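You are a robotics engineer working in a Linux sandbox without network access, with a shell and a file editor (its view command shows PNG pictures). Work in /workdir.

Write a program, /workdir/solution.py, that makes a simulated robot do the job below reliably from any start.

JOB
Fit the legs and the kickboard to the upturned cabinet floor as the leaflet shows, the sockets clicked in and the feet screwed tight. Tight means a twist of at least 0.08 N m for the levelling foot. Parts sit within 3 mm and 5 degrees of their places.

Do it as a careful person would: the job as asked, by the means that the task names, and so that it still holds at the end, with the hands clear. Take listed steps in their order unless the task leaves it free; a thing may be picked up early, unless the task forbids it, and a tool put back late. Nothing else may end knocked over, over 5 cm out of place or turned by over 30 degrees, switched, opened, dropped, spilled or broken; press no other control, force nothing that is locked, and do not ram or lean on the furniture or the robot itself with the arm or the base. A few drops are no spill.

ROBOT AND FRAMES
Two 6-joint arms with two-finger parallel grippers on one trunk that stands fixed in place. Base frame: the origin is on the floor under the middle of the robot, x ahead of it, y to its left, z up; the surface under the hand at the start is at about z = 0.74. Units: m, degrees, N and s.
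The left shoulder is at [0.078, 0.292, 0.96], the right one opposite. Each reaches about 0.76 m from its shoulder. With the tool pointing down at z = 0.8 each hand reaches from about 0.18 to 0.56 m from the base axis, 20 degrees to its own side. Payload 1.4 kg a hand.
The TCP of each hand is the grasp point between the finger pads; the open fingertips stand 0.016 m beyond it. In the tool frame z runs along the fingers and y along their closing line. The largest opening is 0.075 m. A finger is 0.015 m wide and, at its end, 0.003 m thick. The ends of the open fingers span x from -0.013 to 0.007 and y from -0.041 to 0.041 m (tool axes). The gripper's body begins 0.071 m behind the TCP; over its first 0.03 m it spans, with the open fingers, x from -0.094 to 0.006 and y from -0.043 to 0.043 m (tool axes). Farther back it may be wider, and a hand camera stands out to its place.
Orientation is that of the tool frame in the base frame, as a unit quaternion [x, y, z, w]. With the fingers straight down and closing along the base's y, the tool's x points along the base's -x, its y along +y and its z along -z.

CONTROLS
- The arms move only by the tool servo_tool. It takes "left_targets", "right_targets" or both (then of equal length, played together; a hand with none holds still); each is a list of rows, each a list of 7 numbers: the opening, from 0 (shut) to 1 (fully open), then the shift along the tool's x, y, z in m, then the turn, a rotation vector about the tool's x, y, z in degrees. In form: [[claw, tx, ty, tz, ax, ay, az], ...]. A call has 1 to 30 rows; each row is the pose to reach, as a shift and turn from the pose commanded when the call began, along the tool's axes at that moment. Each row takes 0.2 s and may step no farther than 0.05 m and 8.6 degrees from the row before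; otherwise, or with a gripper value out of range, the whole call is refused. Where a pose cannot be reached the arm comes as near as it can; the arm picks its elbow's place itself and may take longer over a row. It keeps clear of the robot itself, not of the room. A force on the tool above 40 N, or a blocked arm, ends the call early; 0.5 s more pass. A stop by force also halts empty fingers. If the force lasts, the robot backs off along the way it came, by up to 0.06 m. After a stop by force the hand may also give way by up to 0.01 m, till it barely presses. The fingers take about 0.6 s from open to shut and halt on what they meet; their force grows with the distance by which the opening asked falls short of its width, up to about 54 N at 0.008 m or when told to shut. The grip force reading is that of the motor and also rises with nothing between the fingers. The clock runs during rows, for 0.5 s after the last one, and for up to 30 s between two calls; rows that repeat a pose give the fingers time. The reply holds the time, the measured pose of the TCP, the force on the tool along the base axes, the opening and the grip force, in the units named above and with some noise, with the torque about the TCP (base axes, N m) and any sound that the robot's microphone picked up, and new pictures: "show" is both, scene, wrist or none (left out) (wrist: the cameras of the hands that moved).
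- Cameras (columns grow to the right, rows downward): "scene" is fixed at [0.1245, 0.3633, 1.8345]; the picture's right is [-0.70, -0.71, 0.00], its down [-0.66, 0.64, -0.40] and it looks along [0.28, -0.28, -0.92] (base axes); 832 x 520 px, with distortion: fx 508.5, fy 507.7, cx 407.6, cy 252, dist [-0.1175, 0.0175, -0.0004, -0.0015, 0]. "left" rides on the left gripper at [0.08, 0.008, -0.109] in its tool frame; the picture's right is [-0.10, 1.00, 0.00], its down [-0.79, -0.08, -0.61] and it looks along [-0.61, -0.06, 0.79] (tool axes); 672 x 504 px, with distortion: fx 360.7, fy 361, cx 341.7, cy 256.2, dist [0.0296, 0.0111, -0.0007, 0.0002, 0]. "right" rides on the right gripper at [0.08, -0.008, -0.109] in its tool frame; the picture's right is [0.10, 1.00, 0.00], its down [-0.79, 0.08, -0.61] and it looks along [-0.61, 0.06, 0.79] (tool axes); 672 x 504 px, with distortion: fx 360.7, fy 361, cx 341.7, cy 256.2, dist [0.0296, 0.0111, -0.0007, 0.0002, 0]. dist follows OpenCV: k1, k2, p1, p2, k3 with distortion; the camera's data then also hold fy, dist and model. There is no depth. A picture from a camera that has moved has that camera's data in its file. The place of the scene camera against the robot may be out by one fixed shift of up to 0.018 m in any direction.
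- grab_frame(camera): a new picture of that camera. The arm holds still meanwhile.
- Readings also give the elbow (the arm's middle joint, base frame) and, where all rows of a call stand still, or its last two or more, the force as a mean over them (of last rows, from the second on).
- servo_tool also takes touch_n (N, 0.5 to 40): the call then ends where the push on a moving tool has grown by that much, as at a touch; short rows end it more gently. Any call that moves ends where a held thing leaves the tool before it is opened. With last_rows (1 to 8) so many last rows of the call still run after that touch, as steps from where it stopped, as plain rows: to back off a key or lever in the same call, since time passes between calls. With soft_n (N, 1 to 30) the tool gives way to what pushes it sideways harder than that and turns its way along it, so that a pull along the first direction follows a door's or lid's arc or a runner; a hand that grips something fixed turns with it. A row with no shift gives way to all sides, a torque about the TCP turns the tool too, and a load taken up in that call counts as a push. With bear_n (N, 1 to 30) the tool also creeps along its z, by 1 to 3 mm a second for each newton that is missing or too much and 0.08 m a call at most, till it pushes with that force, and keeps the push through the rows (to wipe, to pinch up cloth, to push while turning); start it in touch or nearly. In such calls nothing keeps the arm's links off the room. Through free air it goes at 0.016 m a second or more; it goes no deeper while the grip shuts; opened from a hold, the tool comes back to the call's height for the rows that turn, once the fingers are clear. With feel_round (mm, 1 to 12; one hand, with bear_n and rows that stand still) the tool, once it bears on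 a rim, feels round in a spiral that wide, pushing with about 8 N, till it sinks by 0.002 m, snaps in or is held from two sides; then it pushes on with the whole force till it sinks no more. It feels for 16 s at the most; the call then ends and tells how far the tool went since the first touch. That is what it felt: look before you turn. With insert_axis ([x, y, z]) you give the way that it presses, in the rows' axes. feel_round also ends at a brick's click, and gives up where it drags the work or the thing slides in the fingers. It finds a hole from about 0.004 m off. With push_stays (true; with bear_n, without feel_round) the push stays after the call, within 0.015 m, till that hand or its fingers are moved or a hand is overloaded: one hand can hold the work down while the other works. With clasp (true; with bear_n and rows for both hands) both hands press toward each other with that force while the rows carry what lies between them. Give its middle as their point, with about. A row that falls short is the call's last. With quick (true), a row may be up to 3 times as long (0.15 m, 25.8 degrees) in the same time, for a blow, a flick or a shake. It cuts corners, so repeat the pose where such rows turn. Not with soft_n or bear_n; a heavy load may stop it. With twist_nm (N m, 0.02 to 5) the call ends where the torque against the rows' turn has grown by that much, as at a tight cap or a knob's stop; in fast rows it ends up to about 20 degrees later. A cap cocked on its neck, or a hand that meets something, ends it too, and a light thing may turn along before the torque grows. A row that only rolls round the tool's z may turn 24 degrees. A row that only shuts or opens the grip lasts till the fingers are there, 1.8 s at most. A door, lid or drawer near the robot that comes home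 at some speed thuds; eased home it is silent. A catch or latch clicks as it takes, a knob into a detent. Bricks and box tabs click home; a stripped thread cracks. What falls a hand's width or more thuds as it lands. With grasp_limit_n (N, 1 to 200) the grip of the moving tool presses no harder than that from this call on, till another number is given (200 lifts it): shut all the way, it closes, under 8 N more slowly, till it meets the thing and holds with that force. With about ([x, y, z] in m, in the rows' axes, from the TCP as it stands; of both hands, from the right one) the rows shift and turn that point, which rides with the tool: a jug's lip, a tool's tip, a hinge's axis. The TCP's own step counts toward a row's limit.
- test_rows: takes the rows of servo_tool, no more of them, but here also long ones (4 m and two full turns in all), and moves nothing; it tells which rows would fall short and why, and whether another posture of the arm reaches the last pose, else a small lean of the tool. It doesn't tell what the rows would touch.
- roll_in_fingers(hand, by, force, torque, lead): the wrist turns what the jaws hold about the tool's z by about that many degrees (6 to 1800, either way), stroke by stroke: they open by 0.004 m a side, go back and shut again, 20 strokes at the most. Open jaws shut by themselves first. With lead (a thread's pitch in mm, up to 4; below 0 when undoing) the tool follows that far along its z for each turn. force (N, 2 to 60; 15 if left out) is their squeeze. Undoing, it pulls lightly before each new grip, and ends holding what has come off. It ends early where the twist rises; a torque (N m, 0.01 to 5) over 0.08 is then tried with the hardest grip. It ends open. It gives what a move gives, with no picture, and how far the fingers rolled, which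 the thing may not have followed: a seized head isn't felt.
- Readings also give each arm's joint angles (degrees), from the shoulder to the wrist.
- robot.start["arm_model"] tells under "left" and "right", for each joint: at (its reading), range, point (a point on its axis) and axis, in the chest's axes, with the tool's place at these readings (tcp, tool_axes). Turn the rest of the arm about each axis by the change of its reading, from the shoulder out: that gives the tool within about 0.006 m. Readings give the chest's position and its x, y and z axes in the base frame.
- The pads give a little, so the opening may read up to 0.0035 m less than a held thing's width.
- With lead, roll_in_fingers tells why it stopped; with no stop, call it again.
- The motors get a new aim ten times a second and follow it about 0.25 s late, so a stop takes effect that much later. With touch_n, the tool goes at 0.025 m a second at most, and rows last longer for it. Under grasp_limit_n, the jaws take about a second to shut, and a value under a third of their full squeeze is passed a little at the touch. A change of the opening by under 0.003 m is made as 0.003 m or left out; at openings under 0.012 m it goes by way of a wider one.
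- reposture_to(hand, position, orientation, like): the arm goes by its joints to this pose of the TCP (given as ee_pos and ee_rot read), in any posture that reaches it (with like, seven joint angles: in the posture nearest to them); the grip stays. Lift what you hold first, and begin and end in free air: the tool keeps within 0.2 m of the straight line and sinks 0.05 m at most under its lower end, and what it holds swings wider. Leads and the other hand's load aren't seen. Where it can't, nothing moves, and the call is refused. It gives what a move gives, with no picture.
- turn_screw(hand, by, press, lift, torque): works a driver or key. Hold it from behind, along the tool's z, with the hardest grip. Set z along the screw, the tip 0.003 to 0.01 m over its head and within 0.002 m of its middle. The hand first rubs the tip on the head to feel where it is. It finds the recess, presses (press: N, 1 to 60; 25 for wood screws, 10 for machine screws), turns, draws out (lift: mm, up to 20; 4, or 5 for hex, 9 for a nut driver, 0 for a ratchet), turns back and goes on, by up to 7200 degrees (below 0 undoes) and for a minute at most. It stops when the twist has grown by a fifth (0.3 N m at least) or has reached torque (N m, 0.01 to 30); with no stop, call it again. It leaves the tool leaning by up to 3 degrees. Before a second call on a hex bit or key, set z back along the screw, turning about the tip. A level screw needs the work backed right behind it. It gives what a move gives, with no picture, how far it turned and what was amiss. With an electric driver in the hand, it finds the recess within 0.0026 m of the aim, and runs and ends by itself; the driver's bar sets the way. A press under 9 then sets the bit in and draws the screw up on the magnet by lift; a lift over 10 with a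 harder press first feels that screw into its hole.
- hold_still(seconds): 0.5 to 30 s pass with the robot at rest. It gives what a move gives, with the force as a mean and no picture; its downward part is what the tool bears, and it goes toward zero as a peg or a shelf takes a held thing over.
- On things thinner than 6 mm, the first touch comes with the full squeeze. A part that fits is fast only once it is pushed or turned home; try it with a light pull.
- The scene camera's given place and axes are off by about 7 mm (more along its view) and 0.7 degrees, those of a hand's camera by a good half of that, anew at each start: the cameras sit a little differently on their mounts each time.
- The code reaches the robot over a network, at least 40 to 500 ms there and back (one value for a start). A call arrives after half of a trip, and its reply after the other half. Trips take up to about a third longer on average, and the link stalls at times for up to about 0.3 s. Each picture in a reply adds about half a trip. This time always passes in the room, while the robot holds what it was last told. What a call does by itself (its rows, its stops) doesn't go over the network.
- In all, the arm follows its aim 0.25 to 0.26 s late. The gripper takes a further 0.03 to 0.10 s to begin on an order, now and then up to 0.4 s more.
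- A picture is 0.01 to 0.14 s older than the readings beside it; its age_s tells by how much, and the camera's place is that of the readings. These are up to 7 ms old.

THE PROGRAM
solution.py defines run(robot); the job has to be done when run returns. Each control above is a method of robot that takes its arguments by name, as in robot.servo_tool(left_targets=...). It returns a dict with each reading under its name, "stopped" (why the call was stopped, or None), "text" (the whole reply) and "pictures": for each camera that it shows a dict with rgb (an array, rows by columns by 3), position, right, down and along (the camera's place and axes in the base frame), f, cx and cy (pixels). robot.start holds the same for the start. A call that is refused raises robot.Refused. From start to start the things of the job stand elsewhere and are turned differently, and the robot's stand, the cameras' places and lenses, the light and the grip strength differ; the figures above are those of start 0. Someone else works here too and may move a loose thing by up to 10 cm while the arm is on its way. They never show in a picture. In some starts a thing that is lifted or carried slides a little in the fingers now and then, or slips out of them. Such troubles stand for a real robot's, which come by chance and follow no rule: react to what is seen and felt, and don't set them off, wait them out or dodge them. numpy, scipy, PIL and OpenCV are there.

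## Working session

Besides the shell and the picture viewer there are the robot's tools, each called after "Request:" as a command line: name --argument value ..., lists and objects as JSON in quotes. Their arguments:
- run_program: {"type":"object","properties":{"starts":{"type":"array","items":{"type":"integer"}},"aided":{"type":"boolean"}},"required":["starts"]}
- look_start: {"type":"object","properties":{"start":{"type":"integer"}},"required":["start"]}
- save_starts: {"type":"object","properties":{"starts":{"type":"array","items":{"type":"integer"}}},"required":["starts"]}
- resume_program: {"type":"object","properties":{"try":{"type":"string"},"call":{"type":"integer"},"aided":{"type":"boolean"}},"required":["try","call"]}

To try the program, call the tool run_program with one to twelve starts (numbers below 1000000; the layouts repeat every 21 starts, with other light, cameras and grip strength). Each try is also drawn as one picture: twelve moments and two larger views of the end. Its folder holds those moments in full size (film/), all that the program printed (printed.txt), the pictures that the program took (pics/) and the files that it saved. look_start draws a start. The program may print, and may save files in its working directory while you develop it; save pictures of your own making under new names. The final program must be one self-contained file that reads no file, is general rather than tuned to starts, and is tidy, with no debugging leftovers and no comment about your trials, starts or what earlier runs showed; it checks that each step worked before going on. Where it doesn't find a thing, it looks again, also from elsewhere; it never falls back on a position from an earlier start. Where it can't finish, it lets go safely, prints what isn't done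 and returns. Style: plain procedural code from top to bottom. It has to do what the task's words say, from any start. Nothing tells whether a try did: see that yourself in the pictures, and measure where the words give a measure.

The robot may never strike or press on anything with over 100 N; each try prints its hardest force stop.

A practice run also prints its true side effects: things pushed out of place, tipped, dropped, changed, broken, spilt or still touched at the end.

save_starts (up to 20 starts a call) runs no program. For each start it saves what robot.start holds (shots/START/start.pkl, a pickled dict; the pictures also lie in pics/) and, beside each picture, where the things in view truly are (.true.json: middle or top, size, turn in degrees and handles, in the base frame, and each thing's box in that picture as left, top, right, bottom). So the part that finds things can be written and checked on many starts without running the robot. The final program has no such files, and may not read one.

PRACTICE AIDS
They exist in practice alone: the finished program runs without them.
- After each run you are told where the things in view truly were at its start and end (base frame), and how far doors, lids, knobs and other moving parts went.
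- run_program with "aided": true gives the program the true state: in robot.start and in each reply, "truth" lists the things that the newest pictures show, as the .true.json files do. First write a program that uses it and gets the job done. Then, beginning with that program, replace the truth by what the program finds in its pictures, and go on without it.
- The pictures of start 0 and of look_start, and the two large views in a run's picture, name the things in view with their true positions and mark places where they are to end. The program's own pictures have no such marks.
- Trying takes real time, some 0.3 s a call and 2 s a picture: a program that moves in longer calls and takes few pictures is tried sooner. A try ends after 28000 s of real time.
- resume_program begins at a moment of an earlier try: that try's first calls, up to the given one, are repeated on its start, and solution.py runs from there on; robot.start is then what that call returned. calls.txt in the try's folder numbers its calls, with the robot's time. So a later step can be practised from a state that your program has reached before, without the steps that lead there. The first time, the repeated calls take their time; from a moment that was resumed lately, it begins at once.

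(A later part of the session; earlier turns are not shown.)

Request:
run_program --starts '[0,2,9,12]' --aided true

```text
start 0: the program ran to its end; ended at 2206 s after 782 calls; force stops 0; side effects: none; picture: runs/031_start0/film.png
truly, at the start (base frame, m): cabinet floor middle [0.317, 0.049, 0.748], turned -93.0 degrees; cabinet leg middle [0.508, 0.284, 0.787], turned 170.0 degrees; cabinet leg middle [0.565, 0.135, 0.787], turned 162.0 degrees; cabinet leg middle [0.429, 0.325, 0.787], turned -28.0 degrees; cabinet leg middle [0.339, 0.521, 0.787], turned -50.0 degrees; plinth clip middle [0.285, -0.186, 0.748], turned -20.0 degrees; plinth clip middle [0.561, -0.202, 0.748], turned -12.0 degrees; green kickboard middle [0.509, 0.03, 0.803], turned -90.0 degrees; leg socket middle [0.214, 0.35, 0.759], turned 32.0 degrees; levelling foot middle [0.574, -0.118, 0.772], turned 23.0 degrees; leg socket middle [0.28, 0.447, 0.759], turned 91.0 degrees; levelling foot middle [0.342, -0.32, 0.772], turned -163.0 degrees; leg socket middle [0.348, 0.312, 0.759], turned 150.0 degrees; levelling foot middle [0.206, -0.189, 0.772], turned 159.0 degrees; leg socket middle [0.45, 0.465, 0.759], turned 35.0 degrees; levelling foot middle [0.393, -0.145, 0.772], turned -37.0 degrees
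truly, at the end (base frame, m): cabinet floor middle [0.317, 0.05, 0.748], turned -93.0 degrees; cabinet leg middle [0.25, 0.169, 0.809], turned 176.0 degrees; cabinet leg middle [0.236, -0.06, 0.809], turned 176.0 degrees; cabinet leg middle [0.363, -0.068, 0.809], turned -93.0 degrees; cabinet leg middle [0.376, 0.163, 0.809], turned -93.0 degrees; plinth clip middle [0.369, 0.035, 0.764], turned 1.0 degrees; plinth clip middle [0.561, -0.202, 0.748], turned -12.0 degrees; green kickboard middle [0.509, 0.03, 0.803], turned -90.0 degrees; leg socket middle [0.236, -0.061, 0.765], turned -3.0 degrees; levelling foot middle [0.574, -0.118, 0.772], turned 23.0 degrees; leg socket middle [0.249, 0.169, 0.766], turned -3.0 degrees; levelling foot middle [0.342, -0.32, 0.772], turned -163.0 degrees; leg socket middle [0.363, -0.068, 0.765], turned 87.0 degrees; levelling foot middle [0.206, -0.189, 0.772], turned 159.0 degrees; leg socket middle [0.376, 0.162, 0.766], turned -3.0 degrees; levelling foot middle [0.393, -0.145, 0.772], turned -37.0 degrees
Trouble: a socket isn't where it was.
Trouble: a socket isn't where it was.
Trouble: a socket isn't where it was.
Trouble: a socket isn't where it was.
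Trouble: a leg isn't where it was.
Trouble: a leg isn't where it was.
Trouble: a leg isn't where it was.
Trouble: a leg isn't where it was.
Trouble: a leg isn't where it was.
Trouble: a leg isn't where it was.
Trouble: a leg isn't where it was.
Trouble: the cabinet floor isn't where it was.
Trouble: a clip isn't where it was.
Not done: 2 x clip not fitted, 4 x foot not fitted, 1 x board not fitted.

start 2: the program ran to its end; ended at 2980 s after 853 calls; force stops 0; side effects: none; picture: runs/031_start2/film.png
truly, at the start (base frame, m): cabinet floor middle [0.419, 0.135, 0.748], turned -83.0 degrees; cabinet leg middle [0.675, 0.282, 0.787], turned -104.0 degrees; cabinet leg middle [0.602, 0.454, 0.787], turned 177.0 degrees; cabinet leg middle [0.412, 0.594, 0.787], turned 108.0 degrees; cabinet leg middle [0.672, 0.421, 0.787], turned -153.0 degrees; plinth clip middle [0.323, -0.297, 0.748], turned -101.0 degrees; plinth clip middle [0.326, -0.209, 0.748], turned 114.0 degrees; green kickboard middle [0.609, 0.13, 0.803], turned -90.0 degrees; leg socket middle [0.61, 0.566, 0.759], turned -144.0 degrees; levelling foot middle [0.415, -0.303, 0.772], turned 179.0 degrees; leg socket middle [0.35, 0.497, 0.759], turned -81.0 degrees; levelling foot middle [0.365, -0.1, 0.772], turned 22.0 degrees; leg socket middle [0.517, 0.415, 0.759], turned 53.0 degrees; levelling foot middle [0.557, -0.301, 0.772], turned -36.0 degrees; leg socket middle [0.509, 0.518, 0.759], turned 23.0 degrees; levelling foot middle [0.664, -0.262, 0.772], turned -47.0 degrees
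truly, at the end (base frame, m): cabinet floor middle [0.42, 0.135, 0.748], turned -83.0 degrees; cabinet leg middle [0.675, 0.282, 0.787], turned -104.0 degrees; cabinet leg middle [0.458, 0.256, 0.809], turned 97.0 degrees; cabinet leg middle [0.358, 0.012, 0.809], turned 7.0 degrees; cabinet leg middle [0.485, 0.028, 0.808], turned 96.0 degrees; plinth clip middle [0.323, -0.297, 0.748], turned -101.0 degrees; plinth clip middle [0.326, -0.209, 0.748], turned 114.0 degrees; green kickboard middle [0.617, 0.13, 0.805], turned -90.0 degrees; leg socket middle [0.332, 0.24, 0.766], turned 97.0 degrees; levelling foot middle [0.415, -0.303, 0.772], turned 179.0 degrees; leg socket middle [0.359, 0.012, 0.765], turned -173.0 degrees; levelling foot middle [0.365, -0.1, 0.772], turned 22.0 degrees; leg socket middle [0.485, 0.027, 0.765], turned 7.0 degrees; levelling foot middle [0.557, -0.301, 0.772], turned -36.0 degrees; leg socket middle [0.458, 0.256, 0.765], turned 7.0 degrees; levelling foot middle [0.664, -0.262, 0.772], turned -47.0 degrees
Trouble: a leg isn't where it was.
Trouble: a leg isn't where it was.
Trouble: a leg isn't where it was.
Trouble: a leg isn't where it was.
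Trouble: a leg isn't where it was.
Trouble: a leg isn't where it was.
Trouble: a leg isn't to be found.
Trouble: a leg isn't to be found.
Trouble: a leg isn't to be found.
Trouble: a leg isn't to be found.
Trouble: a leg isn't where it was.
Trouble: a leg isn't to be found.
Trouble: a leg isn't to be found.
Not done: 1 x leg not fitted, 2 x clip not fitted, 4 x foot not fitted, 1 x board not fitted.

start 9: the program ran to its end; ended at 4171 s after 1285 calls; force stops 0; side effects: lg foot0 on the floor; picture: runs/031_start9/film.png
truly, at the start (base frame, m): cabinet floor middle [0.38, 0.18, 0.748], turned -90.0 degrees; cabinet leg middle [0.262, 0.506, 0.787], turned 99.0 degrees; cabinet leg middle [0.654, 0.543, 0.787], turned -69.0 degrees; cabinet leg middle [0.468, 0.422, 0.787], turned -51.0 degrees; cabinet leg middle [0.583, 0.574, 0.787], turned -54.0 degrees; plinth clip middle [0.279, -0.07, 0.748], turned 36.0 degrees; plinth clip middle [0.278, -0.264, 0.748], turned -179.0 degrees; green kickboard middle [0.559, 0.18, 0.803], turned -90.0 degrees; leg socket middle [0.401, 0.563, 0.759], turned 143.0 degrees; levelling foot middle [0.246, 0.06, 0.772], turned -152.0 degrees; leg socket middle [0.574, 0.463, 0.759], turned -56.0 degrees; levelling foot middle [0.496, -0.009, 0.772], turned 61.0 degrees; leg socket middle [0.33, 0.414, 0.759], turned -112.0 degrees; levelling foot middle [0.618, -0.18, 0.772], turned -31.0 degrees; leg socket middle [0.671, 0.362, 0.759], turned -52.0 degrees; levelling foot middle [0.445, -0.271, 0.772], turned 173.0 degrees
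truly, at the end (base frame, m): cabinet floor middle [0.381, 0.18, 0.748], turned -90.0 degrees; cabinet leg middle [0.306, 0.065, 0.808], turned -1.0 degrees; cabinet leg middle [0.433, 0.295, 0.808], turned -3.0 degrees; cabinet leg middle [0.433, 0.065, 0.808], turned -93.0 degrees; cabinet leg middle [0.307, 0.295, 0.809], turned -1.0 degrees; plinth clip middle [0.444, 0.065, 0.792], turned -88.0 degrees; plinth clip middle [0.444, 0.295, 0.792], turned -91.0 degrees; green kickboard middle [0.559, 0.18, 0.803], turned -90.0 degrees; leg socket middle [0.306, 0.295, 0.765], turned 90.0 degrees; leg socket middle [0.433, 0.295, 0.765], turned -90.0 degrees; levelling foot middle [0.433, 0.295, 0.858], turned 147.0 degrees; leg socket middle [0.433, 0.065, 0.765], turned 180.0 degrees; levelling foot middle [0.433, 0.065, 0.858], turned -35.0 degrees; leg socket middle [0.306, 0.065, 0.765], turned 0.0 degrees; levelling foot middle [0.306, 0.065, 0.858], turned -151.0 degrees
Trouble: a clip isn't where it was.
Trouble: the foot doesn't go into its place.
Trouble: the left arm was stopped: out of reach.
Trouble: the left arm was stopped: out of reach.
Trouble: a foot isn't where it was.
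Trouble: a foot isn't where it was.
Trouble: the left arm was stopped: out of reach.
Trouble: a foot isn't to be found.
Trouble: a foot isn't to be found.
Trouble: a foot isn't to be found.
Trouble: a foot isn't to be found.
Trouble: a foot isn't to be found.
Trouble: a foot isn't to be found.
Not done: 1 x foot not fitted, 1 x board not fitted.

start 12: the program ran to its end; ended at 2946 s after 1055 calls; force stops 0; side effects: none; picture: runs/031_start12/film.png
truly, at the start (base frame, m): cabinet floor middle [0.377, 0.032, 0.748], turned -91.0 degrees; cabinet leg middle [0.675, 0.424, 0.787], turned -146.0 degrees; cabinet leg middle [0.533, 0.434, 0.787], turned 42.0 degrees; cabinet leg middle [0.678, 0.089, 0.787], turned 88.0 degrees; cabinet leg middle [0.63, 0.321, 0.787], turned -114.0 degrees; plinth clip middle [0.342, -0.19, 0.748], turned -173.0 degrees; plinth clip middle [0.315, -0.308, 0.748], turned 65.0 degrees; green kickboard middle [0.559, 0.03, 0.803], turned -90.0 degrees; leg socket middle [0.355, 0.29, 0.759], turned 36.0 degrees; levelling foot middle [0.593, -0.263, 0.772], turned 76.0 degrees; leg socket middle [0.281, 0.501, 0.759], turned 40.0 degrees; levelling foot middle [0.25, -0.19, 0.772], turned 86.0 degrees; leg socket middle [0.478, 0.306, 0.759], turned -152.0 degrees; levelling foot middle [0.635, -0.124, 0.772], turned -67.0 degrees; leg socket middle [0.444, 0.471, 0.759], turned -134.0 degrees; levelling foot middle [0.411, -0.397, 0.772], turned -2.0 degrees
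truly, at the end (base frame, m): cabinet floor middle [0.377, 0.032, 0.748], turned -91.0 degrees; cabinet leg middle [0.306, 0.149, 0.809], turned 89.0 degrees; cabinet leg middle [0.432, 0.146, 0.808], turned -4.0 degrees; cabinet leg middle [0.3, -0.081, 0.808], turned 176.0 degrees; cabinet leg middle [0.427, -0.084, 0.808], turned 176.0 degrees; plinth clip middle [0.442, 0.146, 0.792], turned -92.0 degrees; plinth clip middle [0.438, -0.084, 0.792], turned -90.0 degrees; green kickboard middle [0.559, 0.03, 0.803], turned -90.0 degrees; leg socket middle [0.3, -0.081, 0.765], turned -1.0 degrees; levelling foot middle [0.427, -0.084, 0.858], turned 54.0 degrees; leg socket middle [0.305, 0.149, 0.765], turned -91.0 degrees; levelling foot middle [0.432, 0.146, 0.858], turned 55.0 degrees; leg socket middle [0.432, 0.146, 0.765], turned 179.0 degrees; leg socket middle [0.427, -0.084, 0.765], turned 179.0 degrees; levelling foot middle [0.3, -0.081, 0.858], turned 86.0 degrees
Trouble: a socket isn't where it was.
Trouble: a socket isn't where it was.
Trouble: a leg isn't where it was.
Trouble: a leg isn't where it was.
Trouble: a leg isn't where it was.
Trouble: a leg isn't where it was.
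Trouble: a leg isn't where it was.
Trouble: a foot isn't where it was.
Trouble: a foot isn't where it was.
Trouble: the right arm was stopped: stopped in row 6 (right hand): the held thing left the tool; the commanded pose is now the measured one.
Trouble: the left arm was stopped: out of reach.
Trouble: no hand can take a foot to its place.
Trouble: no hand can take a foot to its place.
Not done: 1 x foot not fitted, 1 x board not fitted.
```

```bash
cd /workdir; for s in 0 2 9 12; do echo == $s; tail -1 runs/031_start$s/out.txt; grep -n -B4 "TROUBLE" runs/031_start$s/out.txt | grep -v "^--" | grep -E "TROUBLE|PLAN|fit m|fit floor" | cut -c1-200 | head -60; done
```

```text
== 0
cpu 768 s
154-114 292s PLAN socket [283. 446. 759.] tilt 0 left seat 0 slant 10 pad [ 0.  0. 28.] [-34.  19. 135.  18.  95.  26.]
155-116 299s fit m socket 0.17 24 d [-2.   0.8  0.3 -0.  -0.  -5.1] sd [0.8 0.7 0.7 1.7 2.6 1. ] at [280.7 446.4 739.8] -4.1 0.1
156:116 299s TROUBLE a socket isn't where it was
240-174 458s PLAN socket [215. 349. 759.] tilt 0 left seat 1 slant 10 pad [ 0.  0. 28.] [-11.  18. 142.  31.  93. -16.]
241-177 468s fit m socket 0.98 96 d [ 1.6 -0.3 -0.5  0.   0.2 -0.1] sd [0.1 0.1 0.3 0.4 0.4 0.2] at [216.7 349.  739.6] 32.0 0.2
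242-180 472s fit m socket 0.00 0 d [0. 0. 0. 0. 0. 0.] sd [50. 50. 50. 20. 20. 20.] at [216.7 349.  739.6] 32.0 0.2
243:180 472s TROUBLE a socket isn't where it was
308-213 560s PLAN socket [216. 348. 760.] tilt 0 left seat 1 slant 10 pad [ 0.  0. 28.] [-10.  18. 141.  31.  93. -15.]
309-216 598s fit m socket 0.98 96 d [ 1.2  1.8 -1.4  0.1  0.2 -0.4] sd [0.2 0.1 0.3 0.4 0.4 0.2] at [216.9 349.7 739.6] 32.0 0.2
310-219 603s fit m socket 0.00 0 d [0. 0. 0. 0. 0. 0.] sd [50. 50. 50. 20. 20. 20.] at [216.9 349.7 739.6] 32.0 0.2
311:219 603s TROUBLE a socket isn't where it was
383-247 672s PLAN socket [217. 349. 759.] tilt 0 left seat 1 slant 10 pad [ 0.  0. 28.] [-11.  19. 141.  31.  93. -16.]
384-250 709s fit m socket 0.98 91 d [ 0.1  0.1 -0.2  0.1  0.2  0. ] sd [0.2 0.1 0.3 0.4 0.4 0.2] at [216.7 349.1 739.7] 32.1 0.2
385-253 714s fit m socket 0.00 0 d [0. 0. 0. 0. 0. 0.] sd [50. 50. 50. 20. 20. 20.] at [216.7 349.1 739.7] 32.1 0.2
386:253 714s TROUBLE a socket isn't where it was
555-310 876s PLAN leg [565. 135. 789.] tilt 0 left seat 2 slant 15 pad [ 0.  0. 60.] [18. 65. 46. 56. 90.  2.]
556-312 888s fit m leg 1.00 129 d [ 1.6 -3.6 -2.4 -0.   0.   1.3] sd [0.9 0.4 0.3 0.3 0.5 2.9] at [566.5 131.2 739. ] -22.8 0.1
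557-315 893s fit m leg 0.00 0 d [0. 0. 0. 0. 0. 0.] sd [50. 50. 50. 20. 20. 20.] at [566.5 131.2 739. ] -22.8 0.1
558:315 893s TROUBLE a leg isn't where it was
647-371 1047s PLAN leg [564. 132. 790.] tilt 0 left seat 3 slant 15 pad [ 0.  0. 60.] [18. 65. 45. 57. 95. 20.]
648-372 1055s fit m leg 1.00 116 d [ 1.8  0.5 -4.3  0.1  0.  -3.2] sd [1.  0.7 0.3 0.4 0.5 2.9] at [566.4 131.9 738.4] -23.4 0.3
649-375 1059s fit m leg 0.00 0 d [0. 0. 0. 0. 0. 0.] sd [50. 50. 50. 20. 20. 20.] at [566.4 131.9 738.4] -23.4 0.3
650:375 1059s TROUBLE a leg isn't where it was
742-403 1135s PLAN leg [565. 133. 789.] tilt 0 left seat 3 slant 15 pad [ 0.  0. 60.] [18. 66. 43. 58. 95. 21.]
743-404 1168s fit m leg 1.00 117 d [ 1.2 -0.6 -2.9  0.  -0.   1.2] sd [1.  0.7 0.3 0.4 0.5 2.8] at [566.2 131.9 738.8] -33.5 0.1
744-407 1173s fit m leg 0.00 0 d [0. 0. 0. 0. 0. 0.] sd [50. 50. 50. 20. 20. 20.] at [566.2 131.9 738.8] -33.5 0.1
745:407 1173s TROUBLE a leg isn't where it was
802-439 1252s PLAN leg [567. 129. 787.] tilt 0 left seat 3 slant 15 pad [ 0.  0. 60.] [19. 67. 43. 57. 89. -1.]
803-441 1287s fit m leg 1.00 112 d [-0.6  2.8 -0.2 -0.  -0.  -2.1] sd [0.9 0.4 0.3 0.3 0.4 3.4] at [566.7 131.9 738.9] -37.1 0.1
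804-444 1292s fit m leg 0.00 0 d [0. 0. 0. 0. 0. 0.] sd [50. 50. 50. 20. 20. 20.] at [566.7 131.9 738.9] -37.1 0.1
805:444 1292s TROUBLE a leg isn't where it was
901-497 1444s PLAN leg [565. 131. 788.] tilt 0 left seat 0 slant 15 pad [ 0.  0. 60.] [18. 65. 45. 56. 90.  1.]
902-498 1450s fit m leg 1.00 121 d [-0.1 -2.3 -1.7  0.  -0.  -0.1] sd [0.9 0.5 0.3 0.3 0.5 3. ] at [565.2 128.6 738.8] -10.6 0.0
903-501 1455s fit m leg 0.00 0 d [0. 0. 0. 0. 0. 0.] sd [50. 50. 50. 20. 20. 20.] at [565.2 128.6 738.8] -10.6 0.0
904:501 1455s TROUBLE a leg isn't where it was
1055-559 1612s PLAN leg [565. 132. 789.] tilt 0 left seat 1 slant 15 pad [ 0.  0. 60.] [19. 68. 39. 63. 99. 40.]
1056-561 1618s fit m leg 1.00 128 d [ 2.8  0.5 -2.6  0.1 -0.  -0.5] sd [0.9 0.4 0.3 0.3 0.4 3. ] at [567.2 132.2 738.7] -23.0 0.3
1057-564 1623s fit m leg 0.00 0 d [0. 0. 0. 0. 0. 0.] sd [50. 50. 50. 20. 20. 20.] at [567.2 132.2 738.7] -23.0 0.3
1058:564 1623s TROUBLE a leg isn't where it was
1168-596 1702s PLAN leg [565. 131. 787.] tilt 0 left seat 1 slant 15 pad [ 0.  0. 60.] [19. 68. 39. 62. 99. 39.]
1169-598 1739s fit m leg 1.00 125 d [ 1.2  3.7 -1.1  0.   0.  -4. ] sd [0.9 0.5 0.3 0.3 0.4 3.1] at [566.6 134.4 738.6] 16.9 0.2
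1170-601 1744s fit m leg 0.00 0 d [0. 0. 0. 0. 0. 0.] sd [50. 50. 50. 20. 20. 20.] at [566.6 134.4 738.6] 16.9 0.2
1171:601 1744s TROUBLE a leg isn't where it was
1360-740 2072s fit m clip 0.22 18 d [-0.1 -2.9  2.9  4.5 -0.4 -0.5] sd [7.1 4.5 2.7 1.9 1.4 3.3] at [392.3 172.1 847.2] -93.4 10.1
1361-740 2072s fit floor holes 0.51 142 d [ 2.   2.3 -2.5 -0.4  0.  -0.6] sd [0.8 0.7 0.8 0.2 0.2 0.3] at [378.8 161.6 753.5] -93.3 0.4
1362:740 2072s TROUBLE the cabinet floor isn't where it was
1431-775 2159s PLAN clip [371.  23. 763.] tilt 0 left seat 2 slant 12 pad [ 0.  0. 13.] [ 41.  44.  91.  48. 101. 101.]
1432-777 2195s fit m clip 0.58 103 d [ 1.4  1.7 -3.3 -0.  -0.   0. ] sd [0.2 0.3 0.6 0.9 0.8 0.3] at [371.9  24.5 752.4] 0.1 0.1
1433-780 2200s fit m clip 0.30 23 d [  6.6  10.7  -0.3   0.    0.  -18.4] sd [0.9 0.9 1.2 1.5 2.7 0.8] at [378.5  35.2 752. ] -18.3 0.1
1434:780 2200s TROUBLE a clip isn't where it was
== 2
cpu 1175 s
194-183 502s PLAN leg [577. 479. 788.] tilt 0 left seat 2 slant 20 pad [ 0.  0. 61.] [-19.  62.  52.  47.  89.  -2.]
195-185 511s fit m leg 0.44 111 d [-12.7  -5.5   5.   -0.1   0.1 -19.9] sd [0.6 0.2 0.5 0.2 0.6 2.8] at [563.9 473.2 745.4] -18.0 0.0
196:185 511s TROUBLE a leg isn't where it was
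286-265 746s PLAN leg [660. 310. 784.] tilt 0 left seat 0 slant 30 pad [ 0.  0. 61.] [-0. 68. 45. 39. 92.  4.]
287-267 753s fit m leg 0.93 63 d [ 0.7  1.2  1.3  0.  -0.   2. ] sd [1.7 1.1 0.6 0.7 1.2 5.2] at [660.7 310.7 738.2] -1.0 0.1
288-270 758s fit m leg 0.00 0 d [0. 0. 0. 0. 0. 0.] sd [50. 50. 50. 20. 20. 20.] at [660.7 310.7 738.2] -1.0 0.1
289:270 758s TROUBLE a leg isn't where it was
313-301 847s PLAN leg [654. 312. 788.] tilt 0 left seat 0 slant 30 pad [ 0.  0. 61.] [-1. 65. 48. 38. 91.  2.]
314-302 881s fit m leg 1.00 20 d [-0.8  0.9 -0.3  0.  -0.  -0.3] sd [26.1  6.3 13.4  5.   7.9 13.4] at [652.8 312.3 740.5] 39.9 0.2
315-305 886s fit m leg 0.00 0 d [0. 0. 0. 0. 0. 0.] sd [50. 50. 50. 20. 20. 20.] at [652.8 312.3 740.5] 39.9 0.2
316:305 886s TROUBLE a leg isn't where it was
338-339 984s PLAN leg [660. 311. 785.] tilt 0 left seat 0 slant 30 pad [ 0.  0. 61.] [-1. 68. 44. 40. 91.  3.]
339-342 1024s fit m leg 0.00 0 d [-12.  -34.3  -0.3   0.   -0.   -0.1] sd [46.9 20.2 18.5 18.1 19.7 19.9] at [647.8 276.6 737.1] 3.5 0.2
340:342 1024s TROUBLE a leg isn't where it was
368-372 1116s PLAN leg [657. 312. 788.] tilt 0 left seat 0 slant 30 pad [ 0.  0. 61.] [  1.  70.  39.  45. 103.  23.]
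369-374 1151s fit m leg 1.00 66 d [ 4.1 -0.5 -2.5 -0.  -0.   1.6] sd [1.7 1.1 0.6 0.6 1.1 5.3] at [661.2 311.1 737.8] -18.4 0.1
370-377 1157s fit m leg 0.00 0 d [0. 0. 0. 0. 0. 0.] sd [50. 50. 50. 20. 20. 20.] at [661.2 311.1 737.8] -18.4 0.1
371:377 1157s TROUBLE a leg isn't where it was
403-420 1307s fit m leg 0.92 12 d [ 0.5 -2.3  0.   0.   0.  -0.1] sd [35.5 13.2 33.  13.6 19.7 14.9] at [663.3 307.8 736.2] -11.0 0.1
405-422 1312s fit m leg 0.00 0 d [ 1.3 -0.5  0.  -0.   0.   0.3] sd [34.9 27.6 34.6 14.2 19.7 14.6] at [664.6 307.3 736.2] -10.7 0.1
406:422 1312s TROUBLE a leg isn't where it was
634:484 1523s TROUBLE a leg isn't to be found
884:544 1754s TROUBLE a leg isn't to be found
1149:603 1982s TROUBLE a leg isn't to be found
1406:662 2214s TROUBLE a leg isn't to be found
1600-731 2502s fit m leg 0.59 94 d [ -5.9   4.6   8.4   4.  -31.4  -0.3] sd [0.7 0.5 1.  1.  1.7 0.7] at [581.1 111.8 757.5] -176.2 86.4
1602-733 2507s fit m leg 0.55 87 d [-2.   0.6  4.2 -7.2  4.4 -4. ] sd [0.3 0.1 0.5 0.9 2.6 0.7] at [579.1 112.4 761.7] -175.5 93.4
1603:733 2507s TROUBLE a leg isn't where it was
1755:791 2709s TROUBLE a leg isn't to be found
1941:851 2944s TROUBLE a leg isn't to be found
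== 9
cpu 939 s
345-279 761s PLAN clip [292. -72. 748.] tilt 0 right seat 3 slant 24 pad [ 0.  0. 14.] [ 39.  31. 118.  33.  66. -97.]
346-284 776s fit m clip 0.87 176 d [-0.3  2.1 -1.4  0.   0.   0.2] sd [0.3 0.3 0.3 0.4 0.5 0.2] at [292.  -70.  738.7] 37.6 0.0
347-287 781s fit m clip 0.53 72 d [-0.5  1.  -0.7 -0.   0.  -0.1] sd [0.4 0.3 0.5 1.9 1.8 1. ] at [291.5 -68.9 737.9] 37.4 0.0
348:287 781s TROUBLE a clip isn't where it was
471-425 1179s fit floor holes 0.83 360 d [ 0.2  0.1 -1.9  0.1  0.1 -0.1] sd [0.2 0.3 0.4 0.1 0.1 0.1] at [435.1  76.3 754.1] -88.2 0.1
473-427 1183s fit floor holes 0.79 346 d [ 0.  -0.1 -1.9  0.1  0.   0. ] sd [0.2 0.3 0.4 0.1 0.1 0.1] at [435.1  76.2 754.1] -88.2 0.1
475:428 1185s TROUBLE the foot doesn't go into its place
757-783 2202s PLAN foot [246.  64. 772.] tilt 0 left seat 0 slant 25 pad [ 0.  0. 53.] [ 58.  16. 130.  26. 113.  72.]
758-784 2207s fit m foot 0.93 42 d [-3.3 -2.3  2.1  0.  -0.   0.9] sd [2.4 1.2 0.4 1.2 2.4 1.3] at [242.5  61.3 742.5] 0.6 0.1
760:788 2214s TROUBLE the left arm was stopped: out of reach
770-816 2301s PLAN foot [246.  64. 772.] tilt 0 left seat 0 slant 25 pad [ 0.  0. 53.] [ 57.  13. 135.  16. 109.  51.]
771-818 2336s fit m foot 1.00 28 d [ 0.7 -0.8  0.2  0.  -0.  -2.2] sd [18.9  6.2 12.2  5.4  6.2  3.3] at [246.7  63.  740.2] 1.1 0.0
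773:822 2343s TROUBLE the left arm was stopped: out of reach
783-854 2440s PLAN foot [246.  64. 773.] tilt 0 left seat 0 slant 20 pad [ 0.  0. 53.] [ 56.  17. 128.  29. 108.  72.]
784-857 2480s fit m foot 0.90 53 d [-2.8 -2.5  1.9 -0.  -0.  -1.9] sd [2.  1.1 0.4 1.1 2.  1.3] at [243.   61.5 742.6] 0.8 0.1
785-860 2486s fit m foot 0.00 0 d [0. 0. 0. 0. 0. 0.] sd [50. 50. 50. 20. 20. 20.] at [243.   61.5 742.6] 0.8 0.1
786:860 2486s TROUBLE a foot isn't where it was
796-890 2576s PLAN foot [246.  64. 773.] tilt 0 left seat 0 slant 20 pad [ 0.  0. 53.] [ 55.  15. 132.  21. 105.  51.]
797-892 2613s fit m foot 1.00 46 d [-0.2 -0.1  0.8  0.  -0.   4. ] sd [2.4 1.8 0.9 1.7 2.3 1.2] at [245.7  64.4 742. ] 1.9 0.1
798-895 2618s fit m foot 0.00 0 d [0. 0. 0. 0. 0. 0.] sd [50. 50. 50. 20. 20. 20.] at [245.7  64.4 742. ] 1.9 0.1
799:895 2618s TROUBLE a foot isn't where it was
809-926 2710s PLAN foot [246.  64. 772.] tilt 0 left seat 0 slant 25 pad [ 0.  0. 53.] [ 59.  18. 129.  29. 114.  78.]
810-929 2749s fit m foot 0.89 40 d [-1.8 -1.5  2.3  0.   0.  -3.9] sd [1.9 1.4 0.5 1.5 2.1 1.5] at [244.3  62.6 742.1] 1.4 0.1
812:933 2756s TROUBLE the left arm was stopped: out of reach
956:995 2974s TROUBLE a foot isn't to be found
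1081:1055 3209s TROUBLE a foot isn't to be found
1167:1112 3442s TROUBLE a foot isn't to be found
1414:1167 3665s TROUBLE a foot isn't to be found
1578:1223 3897s TROUBLE a foot isn't to be found
1819:1284 4137s TROUBLE a foot isn't to be found
== 12
cpu 686 s
97-103 268s PLAN socket [345. 290. 759.] tilt 0 left seat 0 slant 10 pad [ 0.  0. 28.] [  2.  22. 131.  18.  91.   7.]
98-105 275s fit m socket 0.99 143 d [-0.6 -0.1 -0.  -0.   0.  -0.1] sd [0.2 0.1 0.2 0.3 0.5 0.2] at [344.4 289.4 739.8] 35.0 0.0
99-108 280s fit m socket 0.00 0 d [0. 0. 0. 0. 0. 0.] sd [50. 50. 50. 20. 20. 20.] at [344.4 289.4 739.8] 35.0 0.0
100:108 280s TROUBLE a socket isn't where it was
136-137 353s PLAN socket [271. 501. 760.] tilt 0 left seat 0 slant 10 pad [ 0.  0. 28.] [-43.  22. 129.  21.  85. -33.]
137-138 386s fit m socket 1.00 140 d [ 0.6 -1.1 -0.6  0.   0.   0.3] sd [0.2 0.1 0.2 0.3 0.6 0.2] at [272.  500.4 740. ] 39.4 0.1
138-141 391s fit m socket 0.00 0 d [0. 0. 0. 0. 0. 0.] sd [50. 50. 50. 20. 20. 20.] at [272.  500.4 740. ] 39.4 0.1
139:141 391s TROUBLE a socket isn't where it was
258-245 652s PLAN leg [663. 420. 788.] tilt 0 left seat 3 slant 35 pad [ 0.  0. 62.] [-12.  65.  50.  31.  89.  -2.]
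259-247 660s fit m leg 0.95 225 d [ 3.4  0.4  0.1 -0.1 -0.1  1.3] sd [0.2 0.1 0.1 0.1 0.3 1. ] at [666.1 420.8 740.3] 33.3 0.2
260-250 665s fit m leg 0.00 0 d [ 3.7  0.5 -2.1  0.  -0.  -0. ] sd [ 4.4  1.8  0.5  1.3  2.6 14.5] at [669.8 421.2 738.2] 33.3 0.2
261:250 665s TROUBLE a leg isn't where it was
293-281 776s PLAN leg [667.  87. 786.] tilt 0 left seat None slant 50 pad [ 0.  0. 62.] [ 13.  69.  48.  22.  59. -31.] to [292.  68. 756.] tilt 0
294-282 783s fit m leg 0.96 186 d [-0.8 -3.6  0.9 -0.1  0.   0.1] sd [0.1 0.2 0.1 0.4 0.3 1. ] at [666.2  83.4 739.6] -2.9 0.1
295-285 787s fit m leg 0.00 0 d [ 1.7 -2.8 -0.1 -0.  -0.   0.9] sd [ 5.4 11.2  2.1  3.3  1.5 14.2] at [667.9  80.7 739.5] -2.0 0.1
296:285 787s TROUBLE a leg isn't where it was
333-325 920s fit m leg 0.99 92 d [ 0.3 -1.7  1.1 -0.  -0.   5.4] sd [0.5 1.1 0.3 2.3 1.1 1.9] at [666.2  83.1 740. ] -3.7 0.1
335-327 924s fit m leg 0.00 0 d [ 0.8 -0.3 -0.9  0.   0.  -0.5] sd [0.7 1.4 0.3 4.7 2.  5.7] at [666.9  82.7 739. ] -4.2 0.1
336:327 924s TROUBLE a leg isn't where it was
369-364 1042s PLAN leg [667.  85. 787.] tilt 0 left seat None slant 45 pad [ 0.  0. 85.] [21. 63. 54. 20. 97.  8.] to [292.  68. 756.] tilt 0
370-365 1050s fit m leg 0.94 49 d [ 2.6 -0.1  0.8 -0.   0.   0.8] sd [1.8 0.9 0.3 0.6 1.2 7.5] at [669.8  85.4 740.4] 35.4 0.0
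371-368 1054s fit m leg 0.00 0 d [0. 0. 0. 0. 0. 0.] sd [50. 50. 50. 20. 20. 20.] at [669.8  85.4 740.4] 35.4 0.0
372:368 1054s TROUBLE a leg isn't where it was
453-455 1301s PLAN leg [446.  62. 803.] tilt 0 left seat 0 slant 10 pad [ 0.  0. 60.] [ 32.  47.  75.  49.  88. -11.]
454-456 1306s fit m leg 0.99 222 d [-2.1 -0.8 -1.6 -0.  -0.   1.1] sd [0.1 0.1 0.2 0.1 0.1 1.2] at [444.2  61.5 754.4] 77.6 0.1
455-459 1311s fit m leg 0.00 0 d [ 1.1 -0.7  0.  -0.   0.  -1.3] sd [21.3 19.1 37.6 12.9 14.4  7.2] at [445.3  60.9 754.4] 76.2 0.1
456:459 1311s TROUBLE a leg isn't where it was
592-590 1630s PLAN foot [ 235. -192.  774.] tilt 0 left seat 2 slant 15 pad [ 0.  0. 52.] [ 71.  64.  47.  60. 101.  50.]
593-596 1656s fit m foot 1.00 96 d [ 1.2  1.8 -0.2  0.   0.1 -0.3] sd [0.9 0.6 0.3 0.6 0.9 0.9] at [ 236.  -190.1  741.6] -5.0 0.3
594-599 1660s fit m foot 0.00 0 d [0. 0. 0. 0. 0. 0.] sd [50. 50. 50. 20. 20. 20.] at [ 236.  -190.1  741.6] -5.0 0.3
595:599 1660s TROUBLE a foot isn't where it was
688-725 2004s PLAN foot [ 578. -267.  772.] tilt 0 right seat 3 slant 15 pad [ 0.  0. 52.] [ 4. 60. 55. 50. 90.  1.]
689-729 2022s fit m foot 0.22 28 d [-1.   1.2 -1.7 -0.   0.  -4. ] sd [4.  1.9 2.3 2.3 2.6 2.8] at [ 576.9 -266.1  738.6] 5.7 0.1
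690:729 2022s TROUBLE a foot isn't where it was
788-859 2373s fit m foot 0.98 44 d [-0.5  0.2 -0.1 -0.   0.  -0.3] sd [2.9 0.9 3.3 0.4 2.2 2.9] at [ 615.8 -127.9  741.2] -6.8 0.1
792:862 2382s TROUBLE the right arm was stopped: stopped in row 6 (right hand): the held thing left the tool; the commanded pose is now the measured one
835:921 2544s TROUBLE the left arm was stopped: out of reach
896:1021 2834s TROUBLE no hand can take a foot to its place
909:1053 2918s TROUBLE no hand can take a foot to its place
```

```bash
cd /workdir && cat sheet.py; ls runs/031_start0 runs/031_start0/fits | head -20; ls runs/031_start0/pics | wc -l; du -sh runs/031_start0; df -h /workdir | tail -1; sed -n 1,135p runs/031_start0/out.txt | grep -v confirm | cut -c1-220 | tail -60
```

```text
import sys,glob,cv2,numpy as np
# sheet.py RUN pattern [cols] [size]
fs=sorted(sum([glob.glob(f'/workdir/{sys.argv[1]}/fits/*{p}*') for p in sys.argv[2].split(',')],[])); w=int(sys.argv[3]) if len(sys.argv)>3 else 5; z=int(sys.argv[4]) if len(sys.argv)>4 else 300
ims=[cv2.resize(cv2.imread(f),(z,z),interpolation=cv2.INTER_AREA) for f in fs]
while len(ims)%w: ims.append(ims[0]*0)
cv2.imwrite('/workdir/tmp/a.png',np.vstack([np.hstack(ims[i:i+w]) for i in range(0,len(ims),w)])); print(len(fs))
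runs/031_start0:
calls.txt
film
film.png
fits
log.pkl
out.txt
pics
printed.txt
solution.py

runs/031_start0/fits:
0064_001_m_socket.jpg
0067_002_m_socket.jpg
0070_003_m_socket.jpg
0073_004_m_socket.jpg
0073_005_floor_holes.jpg
0075_006_m_socket.jpg
0075_007_floor_holes.jpg
0077_008_floor_holes.jpg
838
177M	runs/031_start0
/dev/vda        252G  4.2G   77G   6% /
62 159s part [ 210. -190.  772.] 0.51
62 159s part [ 359. -346.  766.] 0.49
62 159s part [ 555. -195.  772.] 0.46
62 159s part [ 345. -350.  766.] 0.44
62 159s part [ 405. -118.  776.] 0.44
62 159s part [ 414. -135.  760.] 0.44
62 159s part [ 352. -293.  766.] 0.43
62 159s part [ 580. -125.  772.] 0.42
62 159s WORLD floor[318, 47, 748] block[445, -281, 761] board[514, 28, 803] stand[514, 28, 755] leaflet[750, -210, 872] leg[510, 281, 788] leg[432, 322, 788] socket[350, 311, 758] leg[344, 519, 788] socket[283, 446, 759]
62 159s STATE step
62 159s PLAN socket [454. 463. 758.] tilt 0 left seat 2 slant 10 pad [ 0.  0. 28.] [-22.  46.  89.  36.  90.  -3.]
64 193s fit m socket 0.98 145 d [ 0.9 -1.9  0.4  0.1 -0.  -0.4] sd [0.2 0.1 0.2 0.3 0.5 0.2] at [454.8 460.7 739.6] 34.1 0.0
67 198s fit m socket 0.99 107 d [-0.9  1.5  0.4 -0.  -0.   0.3] sd [0.3 0.2 0.2 0.3 0.5 0.2] at [453.8 462.2 740. ] 34.4 0.1
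67 198s at grasp l tcp [449.6 459.9 774.8] err [-1.  -1.2 -0.6 -0.   0.1  0.1] lag [ 0.6  1.6  0.8 -1.2  1.1  0.9] F [-0.1  1.2  2.8] T [-0.1, 0.05, -0.05] o 65.9 0.1
68 200s shut l tcp [449.4 459.8 774.4] lag [ 0.6  1.5  0.8 -1.2  0.9  0.7] F [-0.9  0.9  4.3] T [-0.16, -0.07, -0.02] o 43.3 53.7
70 207s fit m socket 0.99 143 d [ 0.7 -0.7 -0.2  0.1 -1.1  1.3] sd [0.2 0.1 0.1 0.4 0.3 0.2] at [389.2 211.8 770.7] -2.3 0.3
73 214s fit m socket 0.96 138 d [-0.  -0.  -0.   0.   0.1  0.2] sd [0.2 0.1 0.1 0.4 0.4 0.2] at [380.  159.1 756.5] -3.0 0.5
73 214s fit floor holes 1.00 174 d [ 1.  -0.5 -0.3 -0.  -0.2 -0. ] sd [0.1 0.  0.2 0.  0.1 0. ] at [377.5 158.2 755.7] -93.3 0.2
73 214s hover socket 0 0.77 [2.  0.8 0. ]
75 217s fit m socket 0.86 122 d [ 0. -0. -0.  0. -0. -0.] sd [0.2 0.2 0.1 0.5 0.4 0.3] at [377.  158.1 756.5] -3.0 0.8
75 217s fit floor holes 1.00 161 d [-0.1  0.4 -0.2  0.  -0.2  0. ] sd [0.2 0.  0.2 0.1 0.1 0.1] at [377.4 158.6 755.8] -93.3 0.2
75 217s hover socket 1 0.44 [-0.8 -0.3  0. ]
76 218s dropped err 0.2 -1 -1.7 -0.6 0.5 -0 lag 0.1 1.7 0.2 -0.4 0.4 0.5 F -0 1 4 T 0.01 0 -0.15
77 220s lower 5 0 err -0 -0.7 7 -0.1 0.1 -0 lag 0.4 1.5 1 -1.9 1.2 0.7 F 1 1 6 T -0.06 0.1 -0.1
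77 220s fit floor holes 1.00 154 d [ 0.  -0.4 -0.5  0.   0.  -0. ] sd [0.2 0.1 0.2 0.1 0.2 0.1] at [377.4 158.3 755.5] -93.3 0.0
77 220s landed 0 err 0 -0.4 -2.6 -0.1 -0 -0 lag 0.4 1.5 1 -1.9 1.2 0.7 F 1 1 6 T -0.06 0.1 -0.1
78 222s lower -0 8 err -0.2 -0.1 3.9 0 0 -0 lag 0.2 3.9 2 -2.2 1.1 0.3 F -2 1 15 T -0.1 0.02 -0.19
79 222s ! servo_tool {'heard': 'snap'}
79 224s lower -0 16 err -1 0.1 -1 0.1 0.1 -0.2 lag 0.2 5.2 2.7 -1.3 0.7 0.4 F -1 1 20 T -0.13 -0.08 -0.19
81 227s open l tcp [373.1 160.8 780.9] lag [ 0.3  1.2  0.4 -0.8  0.5  0.3] F [0.2 0.1 0.2] T [-0.01, 0.01, 0.0] o 66.2 0
82 229s fit floor holes 1.00 158 d [ 0.9 -0.5  0.5 -0.1 -0.2 -0. ] sd [0.3 0.1 0.3 0.1 0.2 0.1] at [378.4 157.7 756.5] -93.4 0.2
82 229s fit m socket 1.00 151 d [-0.  -0.2  0.  -0.1  0.5 -0.1] sd [0.2 0.1 0.2 0.3 0.5 0.2] at [378.4 157.6 746.5] -3.4 0.4
82 229s seated? socket [ 0.2 -0.   0.  -0.5 -0.1 -0.1] 89.95
82 229s    truth socket [0.375, 0.161, 0.765] [0.746, 0.785] yaw -3 tilt 1
82 229s STATE step
82 229s PLAN socket [350. 311. 758.] tilt 0 left seat 3 slant 10 pad [ 0.  0. 28.] [ -3.  23. 129.  19.  92.  11.]
83 234s fit m socket 0.99 146 d [ 1.5 -0.1  0.3  0.1  0.   0.7] sd [0.2 0.1 0.2 0.3 0.5 0.2] at [351.2 310.6 739.6] 59.8 0.1
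86 239s fit m socket 0.97 119 d [-0.  -0.7  0.2  0.1  0.  -0. ] sd [0.3 0.1 0.1 0.2 0.6 0.2] at [351.1 309.8 739.8] 59.7 0.1
86 239s at grasp l tcp [349.9 309.7 775.3] err [ 1.9  0.7  0.1 -0.1 -0.2 -0.1] lag [ 0.6  1.2  0.6 -1.1  1.   0.7] F [0.5 1.3 3. ] T [-0.06, 0.11, -0.09] o 66.2 0
87 241s shut l tcp [349.7 309.7 774.9] lag [ 0.6  1.2  0.6 -1.1  0.9  0.6] F [0.8 1.5 5.3] T [-0.2, 0.06, 0.0] o 44.9 53.9
90 250s fit m socket 0.92 143 d [-0.2 -0.6 -0.3 -0.2 -0.2 -0.1] sd [0.1 0.2 0.1 0.4 0.3 0.2] at [405.7 -45.3 774.9] -4.0 0.5
93 255s fit m socket 0.94 134 d [ 0.1 -0.1 -0.  -0.3 -0.1  0. ] sd [0.1 0.2 0.1 0.4 0.3 0.1] at [371.5 -74.1 764.2] -2.9 1.6
93 255s fit floor holes 0.99 182 d [-2.1  0.5 -0.3 -0.1 -0.   0.1] sd [0.1 0.1 0.1 0.1 0.1 0.1] at [362.8 -71.4 755.7] -93.2 0.1
93 255s hover socket 0 8.55 [6.1 0.2 0. ]
95 259s fit m socket 0.88 125 d [-0.   0.  -0.   0.1 -0.   0. ] sd [0.1 0.2 0.1 0.4 0.4 0.2] at [364.9 -71.4 758.6] -3.0 0.3
95 259s fit floor holes 0.95 162 d [-0.7  0.5 -0.  -0.   0.  -0. ] sd [0.1 0.1 0.1 0.1 0.1 0.1] at [362.1 -70.9 756. ] -93.3 0.0
95 259s hover socket 0 2.68 [1.6 0.  0. ]
97 262s fit m socket 0.92 130 d [-0.  0.  0.  0.  0. -0.] sd [0.1 0.2 0.1 0.4 0.4 0.2] at [362.3 -71.6 758.8] -3.0 0.7
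97 262s fit floor holes 0.97 147 d [ 0.7 -0.4  0.3 -0.2  0.1 -0. ] sd [0.1 0.1 0.1 0.1 0.1 0.1] at [362.8 -71.3 756.3] -93.3 0.2
97 262s hover socket 1 2.36 [-1.6  0.9  0. ]
99 266s fit m socket 0.89 127 d [-0. -0. -0. -0.  0.  0.] sd [0.1 0.2 0.1 0.4 0.4 0.2] at [364.8 -72.8 758.7] -2.8 0.6
99 266s fit floor holes 0.94 161 d [-0.1  0.3  0.4 -0.1 -0.   0.1] sd [0.1 0.1 0.1 0.1 0.1 0.1] at [362.7 -71.  756.4] -93.2 0.1
99 266s hover socket 2 2.14 [ 1.2 -1.1  0. ]
101 270s fit m socket 0.98 138 d [ 0.  0.  0. -0. -0.  0.] sd [0.1 0.2 0.1 0.4 0.3 0.1] at [361.5 -69.  758.4] -2.8 0.7
101 270s fit floor holes 0.97 152 d [ 0.4 -0.2  0.  -0.2  0.1 -0.2] sd [0.2 0.2 0.1 0.1 0.1 0.1] at [363.  -71.2 756. ] -93.4 0.2
101 270s hover socket 3 2.45 [-2.5  3.1  0. ]
103 273s fit m socket 0.87 125 d [-0. -0. -0. -0.  0. -0.] sd [0.1 0.2 0.1 0.4 0.3 0.1] at [365.7 -73.1 760.5] -3.7 0.7
103 273s fit floor holes 0.95 171 d [-0.9  0.2  0.2 -0.1  0.   0.1] sd [0.1 0.1 0.1 0.1 0.1 0.1] at [362.1 -71.1 756.2] -93.3 0.1
103 273s hover socket 0 4.08 [ 2.1 -0.6  0. ]
105 277s fit m socket 0.93 131 d [-0.  0.  0. -0.  0. -0.] sd [0.1 0.2 0.1 0.4 0.4 0.1] at [362.7 -70.6 760.1] -3.6 0.7
```

View /workdir/runs/031_start9/film.png

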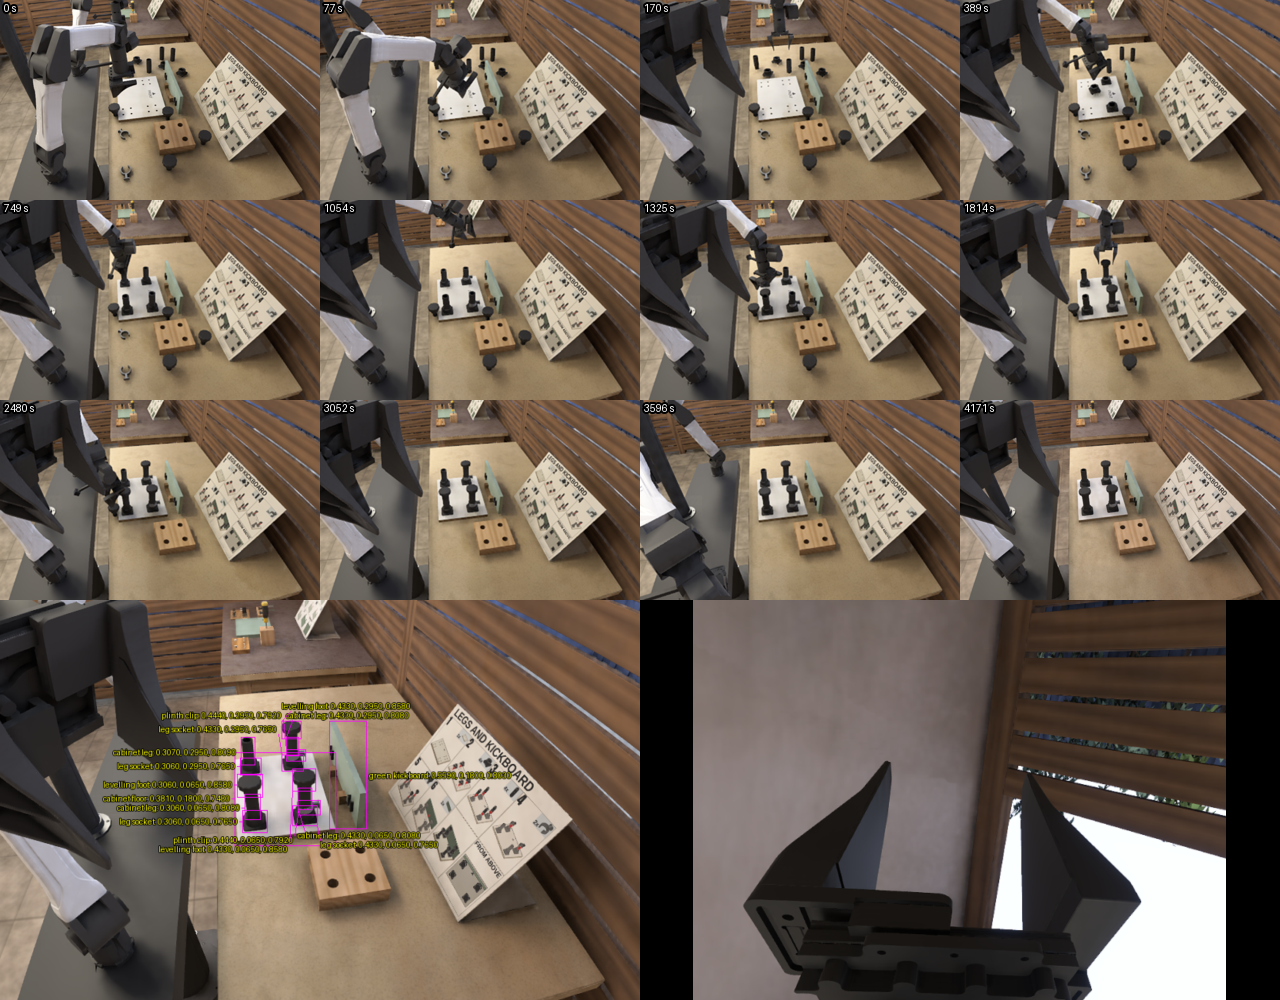

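```bash
cd /workdir && python3 sheet.py runs/031_start0 0116_,0177_,0180_,0312_,0315_,0740_,0777_,0780_ 5; ls runs/031_start0/pics | sed -n 100,110p; sed -n 1,400p runs/031_start0/out.txt | grep -v -E "confirm| part " | cut -c1-200 | sed -n 75,100p
```

```text
9
096_left.png
099_left.json
099_left.png
102_left.json
102_left.png
104_left.json
104_left.png
110_left.json
110_left.png
111_left.json
111_left.png
151 382s leaflet 0.48 [ 0.75 -0.21] 88
151 382s WORLD floor[318, 45, 748] stand[514, 28, 755] block[444, -282, 761] board[514, 27, 803] leaflet[750, -210, 872] clip[281, -197, 748] leg[343, 519, 788] leg[511, 281, 787] leg[431, 324, 788] f
151 382s STATE step
151 382s PLAN socket [211. 513. 759.] tilt 0 left seat 0 slant 10 pad [ 0.  0. 28.] [-56.  18. 136.  18.  96.  29.]
153 416s fit m socket 0.97 145 d [ 0.8  0.7  0.9  0.1  0.1 -0.3] sd [0.1 0.2 0.2 0.5 0.4 0.2] at [211.8 514.2 740.9] 2.7 0.1
156 420s fit m socket 1.00 147 d [ 0.3  0.6 -0.3  0.   0.1 -0. ] sd [0.1 0.2 0.1 0.6 0.3 0.2] at [212.1 514.8 740.5] 2.7 0.3
156 420s at grasp l tcp [210.5 510.5 775.4] err [-1.5 -0.9 -0.6 -0.2 -0.1  0.4] lag [ 0.6  0.8  0.7 -1.1  0.8  0.6] F [-1.1  1.   3. ] T [-0.07, -0.03, -0.04] o 65.9 0.1
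157 423s shut l tcp [210.5 510.6 775.4] lag [ 0.6  0.8  0.7 -1.1  0.8  0.6] F [-0.8  0.8  3.8] T [-0.16, -0.05, -0.01] o 44.7 54.2
160 431s fit m socket 0.99 142 d [ 0.6 -0.6 -0.1  0.1 -1.4  0.7] sd [0.2 0.2 0.1 0.6 0.4 0.4] at [264.8 107.5 772.9] -92.6 0.9
163 439s fit m socket 0.99 143 d [ 0.  -0.  -0.  -0.1 -0.1 -0.1] sd [0.2 0.2 0.1 0.6 0.4 0.4] at [254.6 160.5 758. ] -93.3 0.7
163 439s fit floor holes 0.97 152 d [ 1.9  1.2 -0.3  0.  -0.4 -0. ] sd [0.3 0.1 0.3 0.1 0.2 0.1] at [251.3 165.4 755.7] -93.3 0.4
163 439s hover socket 0 2.13 [ 1.1 -3.8  0. ]
165 442s fit m socket 0.97 129 d [-0.1  0.1  0.1  0.3  0.2  0.1] sd [0.2 0.2 0.2 0.6 0.4 0.3] at [253.2 163.1 757.9] -93.0 0.3
165 442s fit floor holes 0.95 130 d [ 0.5  0.3 -0.4 -0.  -0.3 -0. ] sd [0.4 0.1 0.3 0.1 0.2 0.1] at [251.9 165.7 755.6] -93.3 0.3
165 442s hover socket 1 2.25 [-0.4 -1.5  0. ]
167 446s fit m socket 0.99 122 d [ 0. -0. -0. -0. -0.  0.] sd [0.3 0.2 0.2 0.7 0.4 0.4] at [253.3 164.4 757.8] -93.1 0.8
167 446s fit floor holes 0.94 129 d [-0.4 -0.5 -0.2  0.  -0.3 -0.1] sd [0.5 0.1 0.5 0.1 0.2 0.1] at [251.5 165.2 755.8] -93.4 0.3
167 446s hover socket 2 1.74 [0.3 0.3 0. ]
168 447s dropped err -0.1 -0.1 -0.9 1 0.8 0.4 lag 0 1.2 0 -0.4 0.6 0.2 F -1 1 4 T 0.04 0.01 -0.08
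169 449s lower 5 0 err -0.2 -0.1 6.5 0.3 0.4 0.2 lag -0.1 1.1 1.1 -2 -1 -0.8 F 1 -2 7 T 0.13 -0.03 0.18
169 449s fit floor holes 0.99 116 d [ 0.7  0.4 -0.4 -0.1 -0.2 -0.1] sd [0.8 0.2 0.8 0.1 0.4 0.2] at [252.2 165.6 755.6] -93.5 0.2
169 449s landed 0 err -0.9 -0.5 -3.3 0.4 0.2 0.3 lag -0.1 1.1 1.1 -2 -1 -0.8 F 1 -2 7 T 0.13 -0.03 0.18
170 451s lower -0 8 err -1.1 0.1 3.8 0.3 0.2 0.2 lag -0.3 3.2 1.9 -2.6 -0.8 -1 F -2 -0 19 T 0.13 -0.09 0.19
171 451s ! servo_tool {'heard': 'snap'}
171 453s lower -0 16 err -1.4 0.6 -0.2 0.3 0.4 0.3 lag -0.1 3.5 2.6 -1.8 -0.3 -0.9 F -1 -1 21 T 0.23 -0.17 0.16
173 456s open l tcp [247.6 166.5 781.3] lag [-0.1  1.   0.2 -0.6 -0.4 -0.4] F [-0.2 -0.1  0. ] T [0.0, 0.05, 0.01] o 65.7 0
```

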